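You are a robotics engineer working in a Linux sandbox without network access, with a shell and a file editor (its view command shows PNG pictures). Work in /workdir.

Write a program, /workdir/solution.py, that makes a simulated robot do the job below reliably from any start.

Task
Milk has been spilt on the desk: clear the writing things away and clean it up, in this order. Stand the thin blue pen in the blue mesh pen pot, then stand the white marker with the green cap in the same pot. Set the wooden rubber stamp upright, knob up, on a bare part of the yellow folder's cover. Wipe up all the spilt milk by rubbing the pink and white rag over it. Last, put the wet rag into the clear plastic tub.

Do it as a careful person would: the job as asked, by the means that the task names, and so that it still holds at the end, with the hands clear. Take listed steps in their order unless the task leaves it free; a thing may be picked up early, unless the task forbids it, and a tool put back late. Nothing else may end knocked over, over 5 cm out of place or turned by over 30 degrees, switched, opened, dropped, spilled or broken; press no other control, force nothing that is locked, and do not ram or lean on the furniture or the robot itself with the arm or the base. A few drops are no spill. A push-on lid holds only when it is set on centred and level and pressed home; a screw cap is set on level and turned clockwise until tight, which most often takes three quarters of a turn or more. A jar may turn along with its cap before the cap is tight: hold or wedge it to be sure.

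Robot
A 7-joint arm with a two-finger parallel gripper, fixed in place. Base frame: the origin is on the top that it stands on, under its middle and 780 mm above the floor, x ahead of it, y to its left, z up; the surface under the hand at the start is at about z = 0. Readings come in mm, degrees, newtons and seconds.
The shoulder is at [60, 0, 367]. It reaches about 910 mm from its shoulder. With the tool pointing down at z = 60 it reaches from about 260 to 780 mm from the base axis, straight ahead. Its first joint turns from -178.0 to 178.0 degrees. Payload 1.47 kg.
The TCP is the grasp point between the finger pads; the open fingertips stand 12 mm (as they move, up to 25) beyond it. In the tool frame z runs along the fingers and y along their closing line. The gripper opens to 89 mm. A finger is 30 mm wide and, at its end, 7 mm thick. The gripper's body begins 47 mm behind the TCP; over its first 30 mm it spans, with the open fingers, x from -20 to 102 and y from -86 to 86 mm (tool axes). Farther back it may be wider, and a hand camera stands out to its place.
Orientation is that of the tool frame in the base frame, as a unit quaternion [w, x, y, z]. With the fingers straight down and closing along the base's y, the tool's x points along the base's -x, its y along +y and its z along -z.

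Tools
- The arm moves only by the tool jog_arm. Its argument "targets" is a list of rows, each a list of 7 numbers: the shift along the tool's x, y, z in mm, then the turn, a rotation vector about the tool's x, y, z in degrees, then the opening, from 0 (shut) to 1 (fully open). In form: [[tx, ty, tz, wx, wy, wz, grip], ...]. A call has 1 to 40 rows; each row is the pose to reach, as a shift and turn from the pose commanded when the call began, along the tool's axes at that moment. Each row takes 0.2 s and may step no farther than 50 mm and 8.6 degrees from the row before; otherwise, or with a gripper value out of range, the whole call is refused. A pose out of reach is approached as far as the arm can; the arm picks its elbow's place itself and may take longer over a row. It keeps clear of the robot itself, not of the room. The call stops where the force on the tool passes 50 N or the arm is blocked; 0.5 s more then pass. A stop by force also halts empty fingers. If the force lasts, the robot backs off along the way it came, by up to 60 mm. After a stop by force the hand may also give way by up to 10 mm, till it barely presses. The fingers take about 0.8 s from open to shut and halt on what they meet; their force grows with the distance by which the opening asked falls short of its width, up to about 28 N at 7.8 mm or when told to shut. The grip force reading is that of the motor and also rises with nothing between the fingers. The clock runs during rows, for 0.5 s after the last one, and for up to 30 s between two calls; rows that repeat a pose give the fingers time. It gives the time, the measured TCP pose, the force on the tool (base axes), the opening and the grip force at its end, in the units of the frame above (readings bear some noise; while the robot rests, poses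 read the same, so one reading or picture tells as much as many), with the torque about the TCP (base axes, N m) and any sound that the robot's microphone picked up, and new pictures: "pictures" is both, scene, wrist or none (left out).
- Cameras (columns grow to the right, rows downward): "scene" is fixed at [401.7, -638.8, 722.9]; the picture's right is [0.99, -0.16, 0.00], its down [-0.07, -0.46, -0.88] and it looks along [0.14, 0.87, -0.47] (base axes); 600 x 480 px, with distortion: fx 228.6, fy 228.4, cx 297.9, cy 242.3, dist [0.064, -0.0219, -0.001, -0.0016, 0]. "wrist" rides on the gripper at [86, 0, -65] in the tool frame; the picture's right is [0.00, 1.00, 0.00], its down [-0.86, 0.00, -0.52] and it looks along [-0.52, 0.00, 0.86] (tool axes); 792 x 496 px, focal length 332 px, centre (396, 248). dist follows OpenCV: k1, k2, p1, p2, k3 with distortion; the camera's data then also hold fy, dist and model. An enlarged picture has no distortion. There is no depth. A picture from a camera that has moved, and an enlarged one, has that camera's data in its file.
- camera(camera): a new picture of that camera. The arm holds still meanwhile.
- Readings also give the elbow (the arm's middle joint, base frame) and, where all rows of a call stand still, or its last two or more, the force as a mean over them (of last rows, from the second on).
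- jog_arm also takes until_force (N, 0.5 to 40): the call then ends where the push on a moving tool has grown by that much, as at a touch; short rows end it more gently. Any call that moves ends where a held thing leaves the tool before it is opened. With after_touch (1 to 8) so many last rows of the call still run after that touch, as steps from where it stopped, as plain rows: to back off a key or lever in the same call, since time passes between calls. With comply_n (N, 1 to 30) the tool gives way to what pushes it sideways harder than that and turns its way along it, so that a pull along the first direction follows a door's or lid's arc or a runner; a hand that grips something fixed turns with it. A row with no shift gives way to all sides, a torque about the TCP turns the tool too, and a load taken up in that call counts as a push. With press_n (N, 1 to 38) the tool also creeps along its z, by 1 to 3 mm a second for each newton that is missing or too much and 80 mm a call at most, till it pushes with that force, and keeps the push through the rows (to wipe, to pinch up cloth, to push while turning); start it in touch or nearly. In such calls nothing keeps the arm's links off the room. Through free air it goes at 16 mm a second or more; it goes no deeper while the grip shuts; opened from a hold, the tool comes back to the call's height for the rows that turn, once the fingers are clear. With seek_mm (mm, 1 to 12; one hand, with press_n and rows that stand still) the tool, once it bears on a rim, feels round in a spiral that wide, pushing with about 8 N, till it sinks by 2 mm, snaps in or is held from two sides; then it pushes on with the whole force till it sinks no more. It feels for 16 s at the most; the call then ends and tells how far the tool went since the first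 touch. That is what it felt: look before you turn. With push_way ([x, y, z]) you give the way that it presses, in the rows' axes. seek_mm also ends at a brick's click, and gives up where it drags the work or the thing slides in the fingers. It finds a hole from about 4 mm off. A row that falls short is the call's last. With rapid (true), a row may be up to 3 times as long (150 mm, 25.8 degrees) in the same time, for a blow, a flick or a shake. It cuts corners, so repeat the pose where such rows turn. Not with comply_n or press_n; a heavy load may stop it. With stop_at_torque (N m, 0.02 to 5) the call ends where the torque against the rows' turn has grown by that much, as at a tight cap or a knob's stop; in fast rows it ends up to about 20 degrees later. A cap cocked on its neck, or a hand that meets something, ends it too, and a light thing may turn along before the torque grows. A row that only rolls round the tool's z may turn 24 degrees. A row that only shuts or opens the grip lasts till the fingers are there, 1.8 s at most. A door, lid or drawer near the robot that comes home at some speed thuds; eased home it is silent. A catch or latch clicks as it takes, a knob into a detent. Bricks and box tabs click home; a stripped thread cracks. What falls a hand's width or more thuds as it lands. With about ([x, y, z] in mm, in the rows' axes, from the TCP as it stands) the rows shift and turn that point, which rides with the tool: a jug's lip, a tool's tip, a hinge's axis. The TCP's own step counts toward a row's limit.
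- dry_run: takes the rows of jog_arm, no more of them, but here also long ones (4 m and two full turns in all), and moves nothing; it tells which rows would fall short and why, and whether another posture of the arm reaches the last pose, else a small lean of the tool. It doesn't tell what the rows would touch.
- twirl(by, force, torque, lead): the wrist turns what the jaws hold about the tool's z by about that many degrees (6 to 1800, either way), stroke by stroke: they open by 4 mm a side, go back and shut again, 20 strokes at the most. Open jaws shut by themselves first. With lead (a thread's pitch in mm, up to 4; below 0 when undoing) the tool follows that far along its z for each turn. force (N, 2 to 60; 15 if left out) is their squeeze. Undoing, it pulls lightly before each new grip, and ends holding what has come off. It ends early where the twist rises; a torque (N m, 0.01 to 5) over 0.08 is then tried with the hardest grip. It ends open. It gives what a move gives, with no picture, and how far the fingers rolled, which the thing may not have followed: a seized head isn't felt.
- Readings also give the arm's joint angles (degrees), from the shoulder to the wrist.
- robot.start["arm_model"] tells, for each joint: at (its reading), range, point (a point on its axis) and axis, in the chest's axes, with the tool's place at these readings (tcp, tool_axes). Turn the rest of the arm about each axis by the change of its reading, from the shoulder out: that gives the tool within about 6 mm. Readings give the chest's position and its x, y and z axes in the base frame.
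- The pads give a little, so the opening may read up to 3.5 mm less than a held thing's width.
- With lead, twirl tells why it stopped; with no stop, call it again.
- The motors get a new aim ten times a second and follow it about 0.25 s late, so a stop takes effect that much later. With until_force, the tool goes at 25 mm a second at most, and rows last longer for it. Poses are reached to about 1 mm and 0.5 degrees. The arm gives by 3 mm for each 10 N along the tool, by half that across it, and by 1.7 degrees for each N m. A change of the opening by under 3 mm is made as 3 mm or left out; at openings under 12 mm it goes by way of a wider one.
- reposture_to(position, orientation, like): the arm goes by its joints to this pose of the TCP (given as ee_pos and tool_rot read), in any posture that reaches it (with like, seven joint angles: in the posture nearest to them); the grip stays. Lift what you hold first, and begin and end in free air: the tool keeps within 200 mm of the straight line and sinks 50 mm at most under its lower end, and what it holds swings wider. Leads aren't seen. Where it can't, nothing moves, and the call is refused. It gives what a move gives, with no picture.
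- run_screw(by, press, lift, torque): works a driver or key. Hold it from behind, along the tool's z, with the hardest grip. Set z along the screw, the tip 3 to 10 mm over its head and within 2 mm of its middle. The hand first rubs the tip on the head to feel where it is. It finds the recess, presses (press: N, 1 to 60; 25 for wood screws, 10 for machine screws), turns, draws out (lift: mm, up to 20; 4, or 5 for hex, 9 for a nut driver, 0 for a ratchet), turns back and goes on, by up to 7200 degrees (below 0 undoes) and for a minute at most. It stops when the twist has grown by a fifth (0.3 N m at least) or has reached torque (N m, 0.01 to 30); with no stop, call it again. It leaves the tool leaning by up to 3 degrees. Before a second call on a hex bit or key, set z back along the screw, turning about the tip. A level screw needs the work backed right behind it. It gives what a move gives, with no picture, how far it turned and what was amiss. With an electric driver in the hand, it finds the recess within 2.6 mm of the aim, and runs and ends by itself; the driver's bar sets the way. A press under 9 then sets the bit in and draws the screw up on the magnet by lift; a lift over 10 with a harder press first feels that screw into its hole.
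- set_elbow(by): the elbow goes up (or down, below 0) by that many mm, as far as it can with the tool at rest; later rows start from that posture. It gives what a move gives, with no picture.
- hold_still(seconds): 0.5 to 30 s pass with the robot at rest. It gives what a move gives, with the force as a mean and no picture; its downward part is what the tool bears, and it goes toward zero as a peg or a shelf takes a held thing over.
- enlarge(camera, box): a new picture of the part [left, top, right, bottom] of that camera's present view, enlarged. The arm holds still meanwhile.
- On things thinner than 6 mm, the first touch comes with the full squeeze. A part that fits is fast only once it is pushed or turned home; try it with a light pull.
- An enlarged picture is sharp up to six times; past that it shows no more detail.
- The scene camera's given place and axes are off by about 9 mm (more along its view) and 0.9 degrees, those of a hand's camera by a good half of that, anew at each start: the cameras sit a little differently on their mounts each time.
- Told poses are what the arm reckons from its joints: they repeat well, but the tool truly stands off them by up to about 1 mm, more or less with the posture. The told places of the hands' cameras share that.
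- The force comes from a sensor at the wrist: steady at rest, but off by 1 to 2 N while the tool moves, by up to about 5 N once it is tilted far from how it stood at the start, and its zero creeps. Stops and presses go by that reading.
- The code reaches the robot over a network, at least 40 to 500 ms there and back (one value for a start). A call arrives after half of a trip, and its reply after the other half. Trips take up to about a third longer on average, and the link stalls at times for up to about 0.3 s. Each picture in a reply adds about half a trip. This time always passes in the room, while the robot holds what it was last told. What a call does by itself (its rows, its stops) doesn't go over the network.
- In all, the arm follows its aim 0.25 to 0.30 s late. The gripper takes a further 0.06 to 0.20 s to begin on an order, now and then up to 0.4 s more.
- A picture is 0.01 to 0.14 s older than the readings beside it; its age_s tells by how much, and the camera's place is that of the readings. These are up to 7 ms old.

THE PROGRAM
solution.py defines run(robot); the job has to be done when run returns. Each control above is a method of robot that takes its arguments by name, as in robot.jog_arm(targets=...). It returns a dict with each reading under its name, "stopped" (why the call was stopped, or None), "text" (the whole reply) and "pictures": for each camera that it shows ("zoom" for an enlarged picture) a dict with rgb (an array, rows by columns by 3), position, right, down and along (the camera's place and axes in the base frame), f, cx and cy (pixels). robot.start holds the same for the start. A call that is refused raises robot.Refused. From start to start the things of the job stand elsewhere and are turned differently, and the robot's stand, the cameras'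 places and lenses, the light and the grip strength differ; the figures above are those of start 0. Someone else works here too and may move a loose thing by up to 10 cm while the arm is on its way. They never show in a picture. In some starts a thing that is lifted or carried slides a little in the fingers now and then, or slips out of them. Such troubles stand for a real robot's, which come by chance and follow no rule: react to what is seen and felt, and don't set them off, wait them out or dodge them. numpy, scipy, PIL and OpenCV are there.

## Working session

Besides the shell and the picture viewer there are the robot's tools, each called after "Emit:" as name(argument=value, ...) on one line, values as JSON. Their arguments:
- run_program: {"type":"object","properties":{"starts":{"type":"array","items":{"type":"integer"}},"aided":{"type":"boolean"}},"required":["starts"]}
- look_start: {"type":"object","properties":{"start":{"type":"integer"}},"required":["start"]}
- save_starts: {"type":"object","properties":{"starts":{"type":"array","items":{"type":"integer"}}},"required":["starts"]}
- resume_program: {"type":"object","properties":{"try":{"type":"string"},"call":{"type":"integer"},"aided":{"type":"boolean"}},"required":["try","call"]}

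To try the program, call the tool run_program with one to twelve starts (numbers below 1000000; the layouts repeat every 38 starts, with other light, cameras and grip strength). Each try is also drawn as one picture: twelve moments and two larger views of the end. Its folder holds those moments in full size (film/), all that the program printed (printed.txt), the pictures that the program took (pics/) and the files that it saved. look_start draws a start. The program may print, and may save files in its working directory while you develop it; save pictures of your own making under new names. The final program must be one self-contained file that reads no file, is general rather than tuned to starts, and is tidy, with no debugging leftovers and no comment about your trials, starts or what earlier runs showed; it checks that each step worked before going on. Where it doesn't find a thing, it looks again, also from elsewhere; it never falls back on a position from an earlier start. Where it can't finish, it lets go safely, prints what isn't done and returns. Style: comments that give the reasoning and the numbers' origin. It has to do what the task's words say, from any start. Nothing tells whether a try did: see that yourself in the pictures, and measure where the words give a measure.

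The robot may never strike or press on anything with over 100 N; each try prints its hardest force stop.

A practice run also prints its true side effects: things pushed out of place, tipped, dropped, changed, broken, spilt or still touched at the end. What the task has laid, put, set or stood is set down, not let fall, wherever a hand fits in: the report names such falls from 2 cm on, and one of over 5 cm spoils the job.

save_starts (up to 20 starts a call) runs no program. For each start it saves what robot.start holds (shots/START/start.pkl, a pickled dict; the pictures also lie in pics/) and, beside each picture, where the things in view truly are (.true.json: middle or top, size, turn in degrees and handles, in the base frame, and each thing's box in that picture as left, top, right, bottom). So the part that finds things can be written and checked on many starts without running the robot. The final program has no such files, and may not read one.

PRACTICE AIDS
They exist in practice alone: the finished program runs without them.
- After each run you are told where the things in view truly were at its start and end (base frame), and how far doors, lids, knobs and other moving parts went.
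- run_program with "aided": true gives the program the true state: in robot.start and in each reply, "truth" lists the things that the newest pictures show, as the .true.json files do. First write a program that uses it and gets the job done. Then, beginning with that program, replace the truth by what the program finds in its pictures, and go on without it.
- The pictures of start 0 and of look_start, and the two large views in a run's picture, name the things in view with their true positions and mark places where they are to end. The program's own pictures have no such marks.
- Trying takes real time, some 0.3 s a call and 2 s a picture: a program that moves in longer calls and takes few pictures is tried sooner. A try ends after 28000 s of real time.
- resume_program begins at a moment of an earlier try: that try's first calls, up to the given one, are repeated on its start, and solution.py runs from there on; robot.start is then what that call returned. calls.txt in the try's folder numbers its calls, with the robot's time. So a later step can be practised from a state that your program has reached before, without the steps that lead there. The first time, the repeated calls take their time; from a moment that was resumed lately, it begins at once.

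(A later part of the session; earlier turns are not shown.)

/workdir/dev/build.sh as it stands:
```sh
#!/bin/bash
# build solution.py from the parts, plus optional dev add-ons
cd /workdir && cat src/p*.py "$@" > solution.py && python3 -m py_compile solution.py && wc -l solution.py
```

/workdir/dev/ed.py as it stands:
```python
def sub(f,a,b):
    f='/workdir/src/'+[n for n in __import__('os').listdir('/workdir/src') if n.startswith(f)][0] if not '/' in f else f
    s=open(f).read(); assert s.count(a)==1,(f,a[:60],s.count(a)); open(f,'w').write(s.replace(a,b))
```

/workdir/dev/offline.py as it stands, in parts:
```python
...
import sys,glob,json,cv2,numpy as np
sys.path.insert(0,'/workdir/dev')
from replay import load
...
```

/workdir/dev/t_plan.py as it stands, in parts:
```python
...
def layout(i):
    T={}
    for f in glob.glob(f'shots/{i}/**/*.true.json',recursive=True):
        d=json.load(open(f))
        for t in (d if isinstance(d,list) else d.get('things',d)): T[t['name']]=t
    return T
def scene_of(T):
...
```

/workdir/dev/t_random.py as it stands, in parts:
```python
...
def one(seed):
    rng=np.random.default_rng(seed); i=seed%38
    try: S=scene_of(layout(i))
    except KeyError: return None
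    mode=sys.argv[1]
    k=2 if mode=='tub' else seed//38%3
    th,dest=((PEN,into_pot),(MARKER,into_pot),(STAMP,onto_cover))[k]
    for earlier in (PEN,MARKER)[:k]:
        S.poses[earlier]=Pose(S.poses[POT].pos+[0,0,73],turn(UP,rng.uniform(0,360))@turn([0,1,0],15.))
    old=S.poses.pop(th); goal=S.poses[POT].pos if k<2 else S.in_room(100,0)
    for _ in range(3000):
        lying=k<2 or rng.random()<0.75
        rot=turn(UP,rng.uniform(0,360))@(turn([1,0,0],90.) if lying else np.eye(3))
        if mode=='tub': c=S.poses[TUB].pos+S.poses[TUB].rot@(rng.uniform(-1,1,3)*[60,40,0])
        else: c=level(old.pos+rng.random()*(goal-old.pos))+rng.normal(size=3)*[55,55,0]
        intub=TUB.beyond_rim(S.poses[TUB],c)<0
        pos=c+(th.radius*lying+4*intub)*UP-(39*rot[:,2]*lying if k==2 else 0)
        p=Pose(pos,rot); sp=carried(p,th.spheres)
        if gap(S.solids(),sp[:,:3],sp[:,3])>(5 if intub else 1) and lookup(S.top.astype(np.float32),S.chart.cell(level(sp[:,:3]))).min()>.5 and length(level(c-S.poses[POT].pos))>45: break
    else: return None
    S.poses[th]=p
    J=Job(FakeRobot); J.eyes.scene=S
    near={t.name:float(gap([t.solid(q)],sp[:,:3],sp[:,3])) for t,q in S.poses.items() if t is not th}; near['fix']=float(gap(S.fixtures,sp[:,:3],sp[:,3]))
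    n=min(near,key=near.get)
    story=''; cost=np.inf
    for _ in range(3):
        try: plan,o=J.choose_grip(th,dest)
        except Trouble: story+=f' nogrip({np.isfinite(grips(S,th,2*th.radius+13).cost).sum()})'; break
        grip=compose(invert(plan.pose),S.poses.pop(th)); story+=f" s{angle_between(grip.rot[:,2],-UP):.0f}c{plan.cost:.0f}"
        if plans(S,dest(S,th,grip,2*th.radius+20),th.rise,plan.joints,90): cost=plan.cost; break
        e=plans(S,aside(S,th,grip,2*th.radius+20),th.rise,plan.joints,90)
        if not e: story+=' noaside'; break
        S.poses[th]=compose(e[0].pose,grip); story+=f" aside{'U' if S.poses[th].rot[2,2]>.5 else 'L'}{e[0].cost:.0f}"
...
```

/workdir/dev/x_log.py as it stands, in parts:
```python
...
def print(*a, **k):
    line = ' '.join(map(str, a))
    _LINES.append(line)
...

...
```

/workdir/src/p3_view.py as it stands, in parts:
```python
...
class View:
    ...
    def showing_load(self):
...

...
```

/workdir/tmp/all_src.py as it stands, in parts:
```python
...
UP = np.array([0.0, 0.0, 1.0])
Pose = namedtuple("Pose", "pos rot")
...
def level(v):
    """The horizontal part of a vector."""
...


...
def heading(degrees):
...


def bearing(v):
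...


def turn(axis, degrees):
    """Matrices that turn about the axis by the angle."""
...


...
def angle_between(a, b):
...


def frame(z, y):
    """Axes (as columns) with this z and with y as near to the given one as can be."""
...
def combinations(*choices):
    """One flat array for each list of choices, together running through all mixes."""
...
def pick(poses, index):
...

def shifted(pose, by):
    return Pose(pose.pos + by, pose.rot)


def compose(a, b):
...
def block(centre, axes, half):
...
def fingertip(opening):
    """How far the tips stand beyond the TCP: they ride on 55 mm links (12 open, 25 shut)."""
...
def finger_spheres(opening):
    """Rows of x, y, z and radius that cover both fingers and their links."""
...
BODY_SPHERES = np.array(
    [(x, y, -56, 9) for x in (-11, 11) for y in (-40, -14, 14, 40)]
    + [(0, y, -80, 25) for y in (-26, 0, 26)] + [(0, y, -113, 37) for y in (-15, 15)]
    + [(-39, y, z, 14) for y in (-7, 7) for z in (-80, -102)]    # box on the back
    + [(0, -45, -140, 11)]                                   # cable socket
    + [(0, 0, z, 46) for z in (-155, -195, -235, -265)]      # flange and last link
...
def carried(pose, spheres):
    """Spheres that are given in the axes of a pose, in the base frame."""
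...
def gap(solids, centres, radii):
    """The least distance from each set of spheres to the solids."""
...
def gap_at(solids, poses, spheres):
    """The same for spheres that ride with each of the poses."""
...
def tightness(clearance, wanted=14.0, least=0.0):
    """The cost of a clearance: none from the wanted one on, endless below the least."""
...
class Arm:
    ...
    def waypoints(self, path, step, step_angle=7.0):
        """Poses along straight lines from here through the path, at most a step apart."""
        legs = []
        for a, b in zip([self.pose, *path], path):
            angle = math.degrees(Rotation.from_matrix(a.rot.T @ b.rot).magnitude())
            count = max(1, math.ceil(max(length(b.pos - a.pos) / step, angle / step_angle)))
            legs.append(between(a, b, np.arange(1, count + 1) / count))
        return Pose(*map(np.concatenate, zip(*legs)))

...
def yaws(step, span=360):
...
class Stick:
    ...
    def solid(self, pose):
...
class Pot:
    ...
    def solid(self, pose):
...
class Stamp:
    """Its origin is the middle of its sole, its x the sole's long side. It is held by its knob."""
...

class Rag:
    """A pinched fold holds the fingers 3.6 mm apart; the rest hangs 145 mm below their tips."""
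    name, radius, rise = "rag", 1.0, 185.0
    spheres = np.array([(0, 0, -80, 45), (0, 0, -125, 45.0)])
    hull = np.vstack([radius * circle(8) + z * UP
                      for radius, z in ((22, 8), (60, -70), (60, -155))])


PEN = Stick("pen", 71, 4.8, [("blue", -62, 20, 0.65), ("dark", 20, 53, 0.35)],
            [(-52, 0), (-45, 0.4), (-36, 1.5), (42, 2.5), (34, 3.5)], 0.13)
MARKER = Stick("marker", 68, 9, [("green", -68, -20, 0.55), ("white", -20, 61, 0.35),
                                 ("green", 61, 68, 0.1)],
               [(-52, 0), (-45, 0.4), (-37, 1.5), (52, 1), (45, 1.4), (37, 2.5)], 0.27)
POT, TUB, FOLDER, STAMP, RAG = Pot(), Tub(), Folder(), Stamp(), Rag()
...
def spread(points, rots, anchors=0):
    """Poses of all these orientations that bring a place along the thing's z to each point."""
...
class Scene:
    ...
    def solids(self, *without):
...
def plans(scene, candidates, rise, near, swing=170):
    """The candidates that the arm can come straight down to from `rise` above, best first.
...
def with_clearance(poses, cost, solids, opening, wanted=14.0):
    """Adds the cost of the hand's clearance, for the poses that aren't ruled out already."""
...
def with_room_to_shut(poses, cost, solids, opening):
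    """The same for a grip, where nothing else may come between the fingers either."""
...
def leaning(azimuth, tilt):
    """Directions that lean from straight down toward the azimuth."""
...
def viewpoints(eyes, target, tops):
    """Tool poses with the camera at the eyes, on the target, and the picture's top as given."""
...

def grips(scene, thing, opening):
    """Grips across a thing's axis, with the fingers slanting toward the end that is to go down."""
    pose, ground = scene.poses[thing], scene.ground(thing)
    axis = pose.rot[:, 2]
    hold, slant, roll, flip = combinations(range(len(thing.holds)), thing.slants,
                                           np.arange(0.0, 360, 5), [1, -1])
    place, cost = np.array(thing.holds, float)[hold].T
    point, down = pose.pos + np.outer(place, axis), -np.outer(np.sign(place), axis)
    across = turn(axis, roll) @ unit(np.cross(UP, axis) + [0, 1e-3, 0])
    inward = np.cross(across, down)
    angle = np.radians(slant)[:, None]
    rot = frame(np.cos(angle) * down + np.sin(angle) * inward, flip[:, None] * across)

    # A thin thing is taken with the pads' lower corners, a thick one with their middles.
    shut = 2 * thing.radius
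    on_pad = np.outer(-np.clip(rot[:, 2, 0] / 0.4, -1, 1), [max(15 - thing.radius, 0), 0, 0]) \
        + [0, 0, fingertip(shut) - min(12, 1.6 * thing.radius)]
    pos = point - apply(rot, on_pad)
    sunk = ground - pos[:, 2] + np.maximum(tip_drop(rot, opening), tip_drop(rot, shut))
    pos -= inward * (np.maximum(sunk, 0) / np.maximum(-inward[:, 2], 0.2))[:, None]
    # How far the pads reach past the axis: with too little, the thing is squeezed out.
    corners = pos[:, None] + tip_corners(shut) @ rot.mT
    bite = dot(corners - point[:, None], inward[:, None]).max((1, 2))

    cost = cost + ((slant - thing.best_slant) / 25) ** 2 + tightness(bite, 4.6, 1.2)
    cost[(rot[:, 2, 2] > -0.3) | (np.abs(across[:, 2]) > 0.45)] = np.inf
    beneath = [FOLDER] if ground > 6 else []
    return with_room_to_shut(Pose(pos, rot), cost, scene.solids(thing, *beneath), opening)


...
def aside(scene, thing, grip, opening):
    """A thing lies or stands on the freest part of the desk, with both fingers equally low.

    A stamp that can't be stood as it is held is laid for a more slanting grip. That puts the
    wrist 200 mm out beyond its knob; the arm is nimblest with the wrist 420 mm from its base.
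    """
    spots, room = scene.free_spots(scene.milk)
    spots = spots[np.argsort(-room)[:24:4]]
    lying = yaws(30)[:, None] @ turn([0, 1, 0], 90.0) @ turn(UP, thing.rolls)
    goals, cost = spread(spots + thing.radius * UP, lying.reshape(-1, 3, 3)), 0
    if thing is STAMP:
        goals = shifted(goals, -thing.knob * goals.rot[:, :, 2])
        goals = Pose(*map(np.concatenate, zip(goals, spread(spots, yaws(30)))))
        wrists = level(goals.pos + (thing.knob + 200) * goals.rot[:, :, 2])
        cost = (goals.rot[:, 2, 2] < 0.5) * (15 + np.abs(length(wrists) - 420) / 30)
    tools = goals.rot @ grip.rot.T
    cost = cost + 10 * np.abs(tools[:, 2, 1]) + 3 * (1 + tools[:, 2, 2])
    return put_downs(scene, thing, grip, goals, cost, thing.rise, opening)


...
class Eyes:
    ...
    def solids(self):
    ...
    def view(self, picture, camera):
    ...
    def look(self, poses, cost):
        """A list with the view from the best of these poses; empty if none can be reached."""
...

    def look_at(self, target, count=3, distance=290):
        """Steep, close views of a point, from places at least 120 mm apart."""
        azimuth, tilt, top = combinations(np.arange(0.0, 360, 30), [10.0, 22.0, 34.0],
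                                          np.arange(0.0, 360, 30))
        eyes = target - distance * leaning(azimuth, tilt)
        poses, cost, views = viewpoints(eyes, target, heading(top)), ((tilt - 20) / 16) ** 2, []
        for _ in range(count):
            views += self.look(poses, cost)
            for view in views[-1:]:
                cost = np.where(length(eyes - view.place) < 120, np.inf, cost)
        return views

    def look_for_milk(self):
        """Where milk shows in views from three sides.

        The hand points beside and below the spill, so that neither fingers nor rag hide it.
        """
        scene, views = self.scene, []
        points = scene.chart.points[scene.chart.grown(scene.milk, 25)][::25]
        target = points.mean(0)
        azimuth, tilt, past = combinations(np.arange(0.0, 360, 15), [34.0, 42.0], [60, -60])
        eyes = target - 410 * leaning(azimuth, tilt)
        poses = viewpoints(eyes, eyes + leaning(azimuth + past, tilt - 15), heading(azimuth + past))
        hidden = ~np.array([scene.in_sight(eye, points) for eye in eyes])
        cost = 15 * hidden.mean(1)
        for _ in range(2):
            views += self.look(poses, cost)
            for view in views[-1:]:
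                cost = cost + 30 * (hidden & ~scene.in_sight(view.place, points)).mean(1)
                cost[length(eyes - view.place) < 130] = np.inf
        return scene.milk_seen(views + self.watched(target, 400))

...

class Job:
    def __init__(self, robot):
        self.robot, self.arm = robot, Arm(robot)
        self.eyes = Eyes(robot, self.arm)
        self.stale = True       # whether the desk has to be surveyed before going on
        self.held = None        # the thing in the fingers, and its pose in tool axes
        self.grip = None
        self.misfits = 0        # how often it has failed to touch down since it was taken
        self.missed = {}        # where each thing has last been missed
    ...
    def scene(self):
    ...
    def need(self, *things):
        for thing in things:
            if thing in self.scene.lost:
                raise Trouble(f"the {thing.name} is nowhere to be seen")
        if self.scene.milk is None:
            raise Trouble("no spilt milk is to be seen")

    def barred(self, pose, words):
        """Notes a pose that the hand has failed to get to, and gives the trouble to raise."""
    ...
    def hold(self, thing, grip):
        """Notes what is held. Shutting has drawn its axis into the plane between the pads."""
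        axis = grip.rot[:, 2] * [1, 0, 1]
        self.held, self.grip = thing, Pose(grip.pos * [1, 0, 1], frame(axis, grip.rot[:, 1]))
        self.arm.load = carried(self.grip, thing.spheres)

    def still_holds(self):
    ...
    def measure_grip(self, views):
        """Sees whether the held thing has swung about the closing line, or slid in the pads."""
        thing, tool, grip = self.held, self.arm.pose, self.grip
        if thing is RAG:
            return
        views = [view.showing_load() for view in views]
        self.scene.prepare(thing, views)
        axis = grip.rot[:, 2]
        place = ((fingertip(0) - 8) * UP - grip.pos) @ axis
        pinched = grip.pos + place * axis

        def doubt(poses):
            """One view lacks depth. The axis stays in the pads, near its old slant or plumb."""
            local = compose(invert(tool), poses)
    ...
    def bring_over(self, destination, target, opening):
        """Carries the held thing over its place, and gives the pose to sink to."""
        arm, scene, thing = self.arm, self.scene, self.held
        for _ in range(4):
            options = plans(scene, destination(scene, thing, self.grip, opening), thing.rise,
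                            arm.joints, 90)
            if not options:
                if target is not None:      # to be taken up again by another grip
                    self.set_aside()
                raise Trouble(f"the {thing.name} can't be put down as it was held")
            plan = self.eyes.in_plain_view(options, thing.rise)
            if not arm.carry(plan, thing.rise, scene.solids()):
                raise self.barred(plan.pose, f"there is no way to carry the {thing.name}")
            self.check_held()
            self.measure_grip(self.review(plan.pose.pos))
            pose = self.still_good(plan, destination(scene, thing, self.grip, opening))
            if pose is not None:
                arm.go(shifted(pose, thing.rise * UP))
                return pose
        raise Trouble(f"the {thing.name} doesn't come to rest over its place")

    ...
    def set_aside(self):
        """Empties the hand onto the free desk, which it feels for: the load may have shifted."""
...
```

```bash
cd /workdir && python - <<'EOF'
import sys
sys.path.insert(0,'/workdir/dev')
from ed import sub
# looking past the rag
sub('p6','''def grips(scene, thing, opening):''','''def viewpoints_past(target):
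    """Eyes round a point, and tool poses that aim past it, so that no hanging rag hides it."""
    azimuth, tilt, past = combinations(np.arange(0.0, 360, 15), [34.0, 42.0], [60, -60])
    eyes, aims = target - 410 * leaning(azimuth, tilt), leaning(azimuth + past, tilt - 15)
    return eyes, viewpoints(eyes, eyes + aims, heading(azimuth + past))


def grips(scene, thing, opening):''')
sub('p7','''    def look_at(self, target, count=3, distance=290):
        """Steep, close views of a point, from places at least 120 mm apart."""
        azimuth, tilt, top = combinations(np.arange(0.0, 360, 30), [10.0, 22.0, 34.0],
                                          np.arange(0.0, 360, 30))
        eyes = target - distance * leaning(azimuth, tilt)
        poses, cost, views = viewpoints(eyes, target, heading(top)), ((tilt - 20) / 16) ** 2, []
        for _ in range(count):
            views += self.look(poses, cost)
''','''    def look_at(self, target):
        """Three close views of a point, from places at least 120 mm apart; steep, if it may be."""
        if self.arm.limp:
            eyes, poses = viewpoints_past(target)
        else:
            azimuth, tilt, top = combinations(np.arange(0.0, 360, 30), [10.0, 22.0, 34.0],
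                                              np.arange(0.0, 360, 30))
            eyes = target - 290 * leaning(azimuth, tilt)
            poses = viewpoints(eyes, target, heading(top))
        cost, views = ((angle_between(eyes - target, UP) - 20) / 16) ** 2, []
        for _ in range(3):
            views += self.look(poses, cost)
''')
sub('p7','''        """Where milk shows in views from three sides.

        The hand points beside and below the spill, so that neither fingers nor rag hide it.
        """
''','''        """Where milk shows in views from three sides."""
''')
sub('p7','''        azimuth, tilt, past = combinations(np.arange(0.0, 360, 15), [34.0, 42.0], [60, -60])
        eyes = target - 410 * leaning(azimuth, tilt)
        poses = viewpoints(eyes, eyes + leaning(azimuth + past, tilt - 15), heading(azimuth + past))
''','''        eyes, poses = viewpoints_past(target)
''')
sub('p8','''            if thing in self.scene.lost:
                raise''','''            if thing in self.scene.lost:
                if self.eyes.misses > 2:      # the load may be what hides it
                    self.set_aside()
                raise''')
sub('p8','''        for _ in range(4):
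            options = plans(scene, destination''','''        for _ in range(6):
            options = plans(scene, destination''')
sub('p8','''                raise self.barred(plan.pose, f"there is no way to carry the {thing.name}")
''','''                scene.barred.append(plan.pose)
                continue
''')
sub('p8','''doesn't come to rest over its place")''','''can't be brought over its place")''')

# grips on the stamp's block
s=open('src/p6_candidates.py').read() if __import__('os').path.exists('src/p6_candidates.py') else None
sub('p6','''def grips(scene, thing, opening):
    """Grips across a thing's axis, with the fingers slanting toward the end that is to go down."""
    pose, ground = scene.poses[thing], scene.ground(thing)
    axis = pose.rot[:, 2]
    hold, slant, roll, flip = combinations(range(len(thing.holds)), thing.slants,
                                           np.arange(0.0, 360, 5), [1, -1])
    place, cost = np.array(thing.holds, float)[hold].T
''','''def grips_across(part, pose, ground, opening):
    """Grips across a part's axis, with the fingers slanting toward the end that is to go down."""
    axis = pose.rot[:, 2]
    hold, slant, roll, flip = combinations(range(len(part.holds)), part.slants,
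                                           np.arange(0.0, 360, 5), [1, -1])
    place, cost = np.array(part.holds, float)[hold].T
''')
sub('p6','''    shut = 2 * thing.radius
    on_pad = np.outer(-np.clip(rot[:, 2, 0] / 0.4, -1, 1), [max(15 - thing.radius, 0), 0, 0]) \\
        + [0, 0, fingertip(shut) - min(12, 1.6 * thing.radius)]
''','''    shut = 2 * part.radius
    on_pad = np.outer(-np.clip(rot[:, 2, 0] / 0.4, -1, 1), [max(15 - part.radius, 0), 0, 0]) \\
        + [0, 0, fingertip(shut) - min(12, 1.6 * part.radius)]
''')
sub('p6','''    cost = cost + ((slant - thing.best_slant) / 25) ** 2 + tightness(bite, 4.6, 1.2)
    cost[(rot[:, 2, 2] > -0.3) | (np.abs(across[:, 2]) > 0.45)] = np.inf
    beneath = [FOLDER] if ground > 6 else []
    return with_room_to_shut(Pose(pos, rot), cost, scene.solids(thing, *beneath), opening)
''','''    cost = cost + ((slant - part.best_slant) / 25) ** 2 + tightness(bite, 4.6, 1.2)
    cost[(rot[:, 2, 2] > -0.3) | (np.abs(across[:, 2]) > 0.45)] = np.inf
    return Pose(pos, rot), cost


def grips(scene, thing, opening):
    """All grips that there is room for; a stamp on its side can also be moved by its block."""
    pose, ground = scene.poses[thing], scene.ground(thing)
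    poses, cost = grips_across(thing, pose, ground, opening)
    if thing is STAMP:
        more, dearer = grips_across(Block, compose(pose, Block.place), ground, opening)
        dearer[np.abs(more.rot[:, :, 1] @ pose.rot[:, 2]) < 0.99] = np.inf
        poses, cost = joined([poses, more]), np.concatenate([cost, dearer])
    beneath = [FOLDER] if ground > 6 else []
    return with_room_to_shut(poses, cost, scene.solids(thing, *beneath), opening)
''')
sub('p6','''goals = Pose(*map(np.concatenate, zip(goals, spread(spots, yaws(30)))))''','''goals = joined([goals, spread(spots, yaws(30))])''')
sub('p2','''        return Pose(*map(np.concatenate, zip(*legs)))''','''        return joined(legs)''')
sub('p1','''def shifted(pose, by):''','''def joined(arrays):
    return Pose(*map(np.concatenate, zip(*arrays)))


def shifted(pose, by):''')
sub('p4','''class Rag:''','''class Block:
    """The stamp's block, with its z along its long side. It is pinched between sole and top."""
    place, radius = Pose(Stamp.half[2] * UP, turn([0, 1, 0], 90.0)), Stamp.half[2]
    # 29 mm out, a finger passes the handle's foot and still has 17 mm of the block.
    holds, slants, best_slant = [(-29, 10), (29, 10)], np.arange(70, 131, 10), 90


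class Rag:''')
sub('p8','''        axis = grip.rot[:, 2] * [1, 0, 1]
        self.held, self.grip = thing, Pose(grip.pos * [1, 0, 1], frame(axis, grip.rot[:, 1]))
        self.arm.load = carried(self.grip, thing.spheres)
''','''        if not by_block(grip):
            grip = Pose(grip.pos * [1, 0, 1], frame(grip.rot[:, 2] * [1, 0, 1], grip.rot[:, 1]))
        self.held, self.grip, self.arm.load = thing, grip, carried(grip, thing.spheres)
''')
sub('p8','''        if thing is RAG:
            return
        views = [view.showing_load()''','''        if thing is RAG or by_block(grip):
            return
        views = [view.showing_load()''')
sub('p8','''class Job:''','''def by_block(grip):
    """Whether the held thing's axis runs along the closing line."""
    return abs(grip.rot[1, 2]) > 0.9


class Job:''')
EOF
grep -n "look_at(" src/*.py; dev/build.sh; sed -n 1,200p dev/t_plan.py | head -40; sed -i 's/(5 if intub else 1)/float(os.environ.get("NEAR",5 if intub else 1))/' dev/t_random.py; time OMP_NUM_THREADS=1 NEAR=0 python dev/t_random.py tub 'range(60)' x
```

```text
src/p7_eyes.py:92:    def look_at(self, target):
src/p7_eyes.py:209:            closer = self.look_at(at_height(best.pose.pos, 30))
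src/p8_job.py:253:        views = self.eyes.look_at(at_height(scene.poses[thing].pos, 60))
src/p8_job.py:356:        views = self.eyes.look_at(scene.poses[TUB].pos + 30 * UP)
2440 solution.py
# plan grips and put-downs on all 38 layouts from the truth
import sys; sys.path.insert(0,'dev')
from lib import *
import json
def layout(i):
    T={}
    for f in glob.glob(f'shots/{i}/**/*.true.json',recursive=True):
        d=json.load(open(f))
        for t in (d if isinstance(d,list) else d.get('things',d)): T[t['name']]=t
    return T
def scene_of(T):
    f=T['yellow folder']; F=Pose(np.array(f['centre'])+[1,3,2.],turn(UP,f['yaw'])@turn([1,0,0],6.)); S=Scene(F)
    lie=lambda t,o:Pose(np.array(t['centre'],float),turn(UP,t['yaw']+o)@turn([0,1,0],90.))
    up=lambda t,o:Pose(level(t['centre']),turn(UP,t['yaw']+o))
    S.poses.update({PEN:lie(T['pen'],0),MARKER:lie(T['marker pen'],180),POT:up(T['pen pot'],0),TUB:up(T['clear tub'],90),STAMP:up(T['rubber stamp'],0)})
    loc=(S.chart.points-S.room.pos)@S.room.rot
    S.bare=S.chart.depth((np.abs(loc[...,:2]-[103,0])<[72,122]).all(-1)).astype(np.float32)
    D=turn(UP,f['yaw']-6); S.milk=length(S.chart.points-level(f['centre'])-D@[217,-325,0])<62
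    S.rag=(np.abs((S.chart.points-level(f['centre'])-D@[264,-151,0])@D)[...,:2]<72).all(-1)
    S.top=S.in_range&(((S.chart.points-level(f['centre']))@D)[...,1]>-483)&(((S.chart.points-level(f['centre']))@D)[...,0]<345)
    return S
class FakeRobot:
    camera=lambda camera:{'pictures':{'scene':None}}
    start={'joint angles':[0,-10,0,90,0,60,0],'gripper_width':88.8}
if __name__=='__main__':
  for i in map(int,sys.argv[1:]) if len(sys.argv)>1 else range(38):
    T=layout(i)
    try: S=scene_of(T)
    except KeyError as e: print(i,'missing',e); continue
    J=Job(FakeRobot); J.eyes.scene=S; J.eyes.fixed=pickle.load(open(f'shots/{i}/start.pkl','rb'))['pictures']['scene']; line=f'{i:2d} '; t0=time.time()
    for th,dest in ((PEN,into_pot),(MARKER,into_pot),(STAMP,onto_cover)):
        try: p,o=J.choose_grip(th,dest)
        except Trouble as e: line+=f'{th.name} FAIL | '; continue
        grip=compose(invert(p.pose),S.poses.pop(th)); O=plans(S,dest(S,th,grip,2*th.radius+20),th.rise,p.joints,90); e=J.eyes.in_plain_view(O,th.rise); blk=f'b{J.eyes.blocking(O[0],th.rise):.1f}>{J.eyes.blocking(e,th.rise):.1f}'
        S.poses[th]=compose(e.pose,grip); R=p.pose.rot
        line+=f"{th.name[:3]} c{p.cost:.1f}+{e.cost:.1f}{'U' if R[2,0]>0 else 'D'} dq{np.abs(e.joints-p.joints).max():.0f} {blk}| "
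    if os.environ.get('SHORT'): print(line,flush=True); pickle.dump({t.name:p for t,p in S.poses.items()},open(f'tmp/poses{i}.pkl','wb')); continue
    r=plans(S,pinches(S,70),HOVER,J.arm.joints); t=plans(S,into_tub(S,RAG,None,40),190,J.arm.joints)
    line+=f"rag c{r[0].cost:.1f} t{angle_between(r[0].pose.rot[:,2],-UP):.0f} " if r else 'rag FAIL '
    line+=f"tub c{t[0].cost:.1f} " if t else 'tub FAIL '
stamp tub 60 none 4 over 15: 2
29 stamp True True inf tub 8 240  nogrip(0)
34 stamp True True inf tub 1 385  nogrip(0)
46 stamp True True inf tub 1 472  nogrip(0)
48 stamp True True inf tub 7 438  nogrip(0)
real	1m57.426s
user	3m44.307s
sys	0m5.870s
```

```bash
cd /workdir && python - <<'EOF'
s=open('dev/t_random.py').read()
s=s.replace("    k=2 if mode=='tub' else seed//38%3\n","    k=int(os.environ.get('K',2)) if mode in('tub','wall') else seed//38%3\n")
s=s.replace("        else: c=level(old","        elif mode=='wall': c=S.poses[TUB].pos+S.poses[TUB].rot@(rng.uniform(-1,1,3)*[150,125,0])\n        else: c=level(old")
s=s.replace("        if gap(S.solids(),","        if mode=='wall' and gap([TUB.solid(S.poses[TUB])],sp[:,:3],sp[:,3])>1: continue\n        if gap(S.solids(),")
s=s.replace("    story=''; cost","    T=S.poses[TUB]; story=f' in tub axes {np.round((c-T.pos)@T.rot)[:2]} dir {bearing(rot[:,2]@T.rot):.0f} '; cost")
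s=s.replace("range(3000)","range(20000)")
open('dev/t_random.py','w').write(s)
EOF
OMP_NUM_THREADS=1 NEAR=0 python dev/t_random.py tub '[29,34,46,48]' x;  time OMP_NUM_THREADS=1 NEAR=-1 python dev/t_random.py wall 'range(76)' x; time OMP_NUM_THREADS=1 K=1 NEAR=-1 python dev/t_random.py wall 'range(38)' x
```

```text
stamp tub 4 none 4 over 15: 0
29 stamp True True inf tub 8 240  in tub axes [-28.  -9.] dir -4  nogrip(0)
34 stamp True True inf tub 1 385  in tub axes [-26.  18.] dir 46  nogrip(0)
46 stamp True True inf tub 1 472  in tub axes [-21. -20.] dir -40  nogrip(0)
48 stamp True True inf tub 7 438  in tub axes [-14.  16.] dir 32  nogrip(0)
stamp desk 44 none 7 over 15: 0
stamp tub 32 none 5 over 15: 0
5 stamp True False inf tub -1 406  in tub axes [ 7. 59.] dir -91  nogrip(0)
10 stamp True False inf tub 0 511  in tub axes [-15. -57.] dir 73  nogrip(0)
16 stamp True False inf tub 0 509  in tub axes [-16. -56.] dir -118  nogrip(3)
19 stamp True True inf tub 1 574  in tub axes [-61. -38.] dir 86  nogrip(0)
20 stamp True True inf tub 0 447  in tub axes [77. 28.] dir 17  nogrip(0)
25 stamp True False inf tub 1 225  in tub axes [ 73. -64.] dir -157  nogrip(0)
36 stamp True True inf tub -1 510  in tub axes [-16.  20.] dir 1  nogrip(0)
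44 stamp True True inf tub 1 400  in tub axes [-35.  51.] dir 71  nogrip(0)
51 stamp True False inf tub -1 345  in tub axes [ 65. -87.] dir -166  nogrip(0)
61 stamp True False inf tub 1 400  in tub axes [ 27. -56.] dir 112  nogrip(0)
62 stamp True False inf tub 0 388  in tub axes [63. 79.] dir -24  nogrip(0)
65 stamp True True inf tub 0 487  in tub axes [-41.  14.] dir 147  nogrip(0)
marker desk 34 none 2 over 15: 0
marker tub 4 none 0 over 15: 0
21 marker True False inf tub 1 400  in tub axes [-53.  82.] dir -17  nogrip(0)
37 marker True False inf tub 0 497  in tub axes [ 1. 68.] dir 4  nogrip(0)
real	2m38.617s
user	5m1.980s
sys	0m9.569s

real	3m15.207s
user	6m15.327s
sys	0m9.898s
```

```bash
cd /workdir && cat > dev/t_why.py <<'EOF'
import sys; sys.path.insert(0,'dev')
from t_plan import *
exec(os.environ.get('PATCH',''))
for i,x,y,d in ((29,-28,-9,-4),(34,-26,18,46),(8,-21,-20,-40),(10,-14,16,32),(36,-16,20,1),(27,-41,14,147),(25,73,-64,-157),(24,63,79,-24)):
    S=scene_of(layout(i)); T=S.poses[TUB]
    for e in (PEN,MARKER): S.poses[e]=Pose(S.poses[POT].pos+[0,0,73],turn([0,1,0],15.))
    rot=T.rot@turn(UP,d+90.)@turn([1,0,0],90.); c=T.pos+T.rot@[x,y,15.5+4*(abs(y)<55)]
    S.poses[STAMP]=pose=Pose(c-39*rot[:,2],rot); g=S.ground(STAMP); out=f'{i} {x,y,d}'
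    for name,part,pp in (('knob',STAMP,pose),('block',Block,compose(pose,Block.place))):
      for o in (44,34):
        if o<2*part.radius+10: continue
        P,cost=grips_across(part,pp,g,o)
        if name=='block': cost[np.abs(P.rot[:,:,1]@pose.rot[:,2])<.99]=np.inf
        P=pick(P,np.isfinite(cost)); sol=S.solids(STAMP)
        sp=np.vstack([finger_spheres(o),BODY_SPHERES]); G=np.array([gap_at(sol,P,s[None]) for s in sp]); k=G.min(0).argmax()
        out+=f' | {name}{o} {G.min(0)[k]:.1f} by {sp[G[:,k].argmin()].round()} tilt {angle_between(P.rot[k,:,2],-UP):.0f}'
    print(out)
EOF
python dev/t_why.py
```

```text
29 (-28, -9, -4) | knob44 -2.1 by [  0. -48. -37.  10.] tilt 31 | block44 -3.0 by [  8. -30.  -3.   8.] tilt 0 | block34 -5.7 by [ -8.  25. -22.   8.] tilt 20
34 (-26, 18, 46) | knob44 -2.7 by [ 11. -26.  20.   4.] tilt 27 | block44 -4.7 by [-11. -26.  20.   4.] tilt 40 | block34 -1.4 by [ 8. 25. -2.  8.] tilt 11
8 (-21, -20, -40) | knob44 -3.7 by [11. 26. 11.  4.] tilt 61 | block44 -1.0 by [  8. -30.  -3.   8.] tilt 11 | block34 2.0 by [  8. -25.  -2.   8.] tilt 11
10 (-14, 16, 32) | knob44 -0.7 by [-8. 30. -3.  8.] tilt 32 | block44 -2.1 by [11. 26. 20.  4.] tilt 11 | block34 0.3 by [11. 20. 21.  4.] tilt 11
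36 (-16, 20, 1) | knob44 -1.8 by [  0.  62. -52.  10.] tilt 18 | block44 -6.1 by [-8. 30. -3.  8.] tilt 20 | block34 -6.6 by [  0. -35. -25.   9.] tilt 40
27 (-41, 14, 147) | knob44 -2.6 by [ 11. -26.  20.   4.] tilt 22 | block44 -1.5 by [ 11. -26.  20.   4.] tilt 11 | block34 1.1 by [ 11. -20.  21.   4.] tilt 11
25 (73, -64, -157) | knob44 -1.5 by [11. 26. 20.  4.] tilt 32 | block44 -1.9 by [  0.  62. -52.  10.] tilt 11 | block34 -3.0 by [-11. -20.  21.   4.] tilt 11
24 (63, 79, -24) | knob44 -4.1 by [-11.  26.  20.   4.] tilt 25 | block44 -5.8 by [  0. -40. -26.   9.] tilt 0 | block34 -4.9 by [  0. -35. -25.   9.] tilt 11
```

```bash
cd /workdir && python - <<'EOF'
import sys
sys.path.insert(0,'/workdir/dev')
from ed import sub
sub('p6','''    # A thin thing is taken with the pads' lower corners, a thick one with their middles.
    shut = 2 * part.radius
    on_pad = np.outer(-np.clip(rot[:, 2, 0] / 0.4, -1, 1), [max(15 - part.radius, 0), 0, 0]) \\
        + [0, 0, fingertip(shut) - min(12, 1.6 * part.radius)]
''','''    # A thin thing is taken with the pads' lower corners, a thick one with their middles.
    shut = 2 * part.radius
    on_pad = np.outer(-np.clip(rot[:, 2, 0] / 0.4, -1, 1), [max(15 - part.radius, 0), 0, 0]) \\
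        + [0, 0, fingertip(shut) - min(depth, 1.6 * part.radius)]
''')
sub('p6','def grips_across(part, pose, ground, opening):','def grips_across(part, pose, ground, opening, depth):')
sub('p6','''def grips(scene, thing, opening):
    """All grips that there is room for; a stamp on its side can also be moved by its block."""
    pose, ground = scene.poses[thing], scene.ground(thing)
    poses, cost = grips_across(thing, pose, ground, opening)
    if thing is STAMP:
        more, dearer = grips_across(Block, compose(pose, Block.place), ground, opening)
        dearer[np.abs(more.rot[:, :, 1] @ pose.rot[:, 2]) < 0.99] = np.inf
        poses, cost = joined([poses, more]), np.concatenate([cost, dearer])
    beneath = [FOLDER] if ground > 6 else []
    return with_room_to_shut(poses, cost, scene.solids(thing, *beneath), opening)
''','''def grips(scene, thing, opening, squeeze=False):
    """All grips that there is room for; a stamp on its side can also be moved by its block.

    To squeeze in, the fingers take hold with their very ends and may brush the light tub aside.
    """
    pose, ground, depth = scene.poses[thing], scene.ground(thing), 7 if squeeze else 12
    poses, cost = grips_across(thing, pose, ground, opening, depth)
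    if thing is STAMP:
        more, dearer = grips_across(Block, compose(pose, Block.place), ground, opening, depth)
        dearer[np.abs(more.rot[:, :, 1] @ pose.rot[:, 2]) < 0.99] = np.inf
        poses, cost = joined([poses, more]), np.concatenate([cost, dearer])
    solids = scene.solids(thing, *([FOLDER] if ground > 6 else []))
    cost = with_room_to_shut(poses, cost, solids, opening - 10 * squeeze)
    if squeeze and TUB in scene.poses:
        tub = TUB.solid(scene.poses[TUB])
        solids = scene.solids(thing, TUB, FOLDER) + [lambda p: tub(p) + BRUSH]
    return with_clearance(poses, cost, solids, opening)
''')
EOF
sed -n '/^def with_room_to_shut/,/^def leaning/p' src/p6*.py; grep -n "with_room_to_shut" src/*.py
```

```text
def with_room_to_shut(poses, cost, solids, opening):
    """The same for a grip, where nothing else may come between the fingers either."""
    swept = np.vstack([finger_spheres(width) for width in np.arange(0.0, opening, 10)])
    cost = np.where(gap_at(solids, poses, swept) < 0, np.inf, cost)
    return with_clearance(poses, cost, solids, opening)


def leaning(azimuth, tilt):
src/p6_plan.py:37:def with_room_to_shut(poses, cost, solids, opening):
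src/p6_plan.py:104:    cost = with_room_to_shut(poses, cost, solids, opening - 10 * squeeze)
src/p6_plan.py:191:    return with_room_to_shut(poses, cost, scene.solids(), opening)
```

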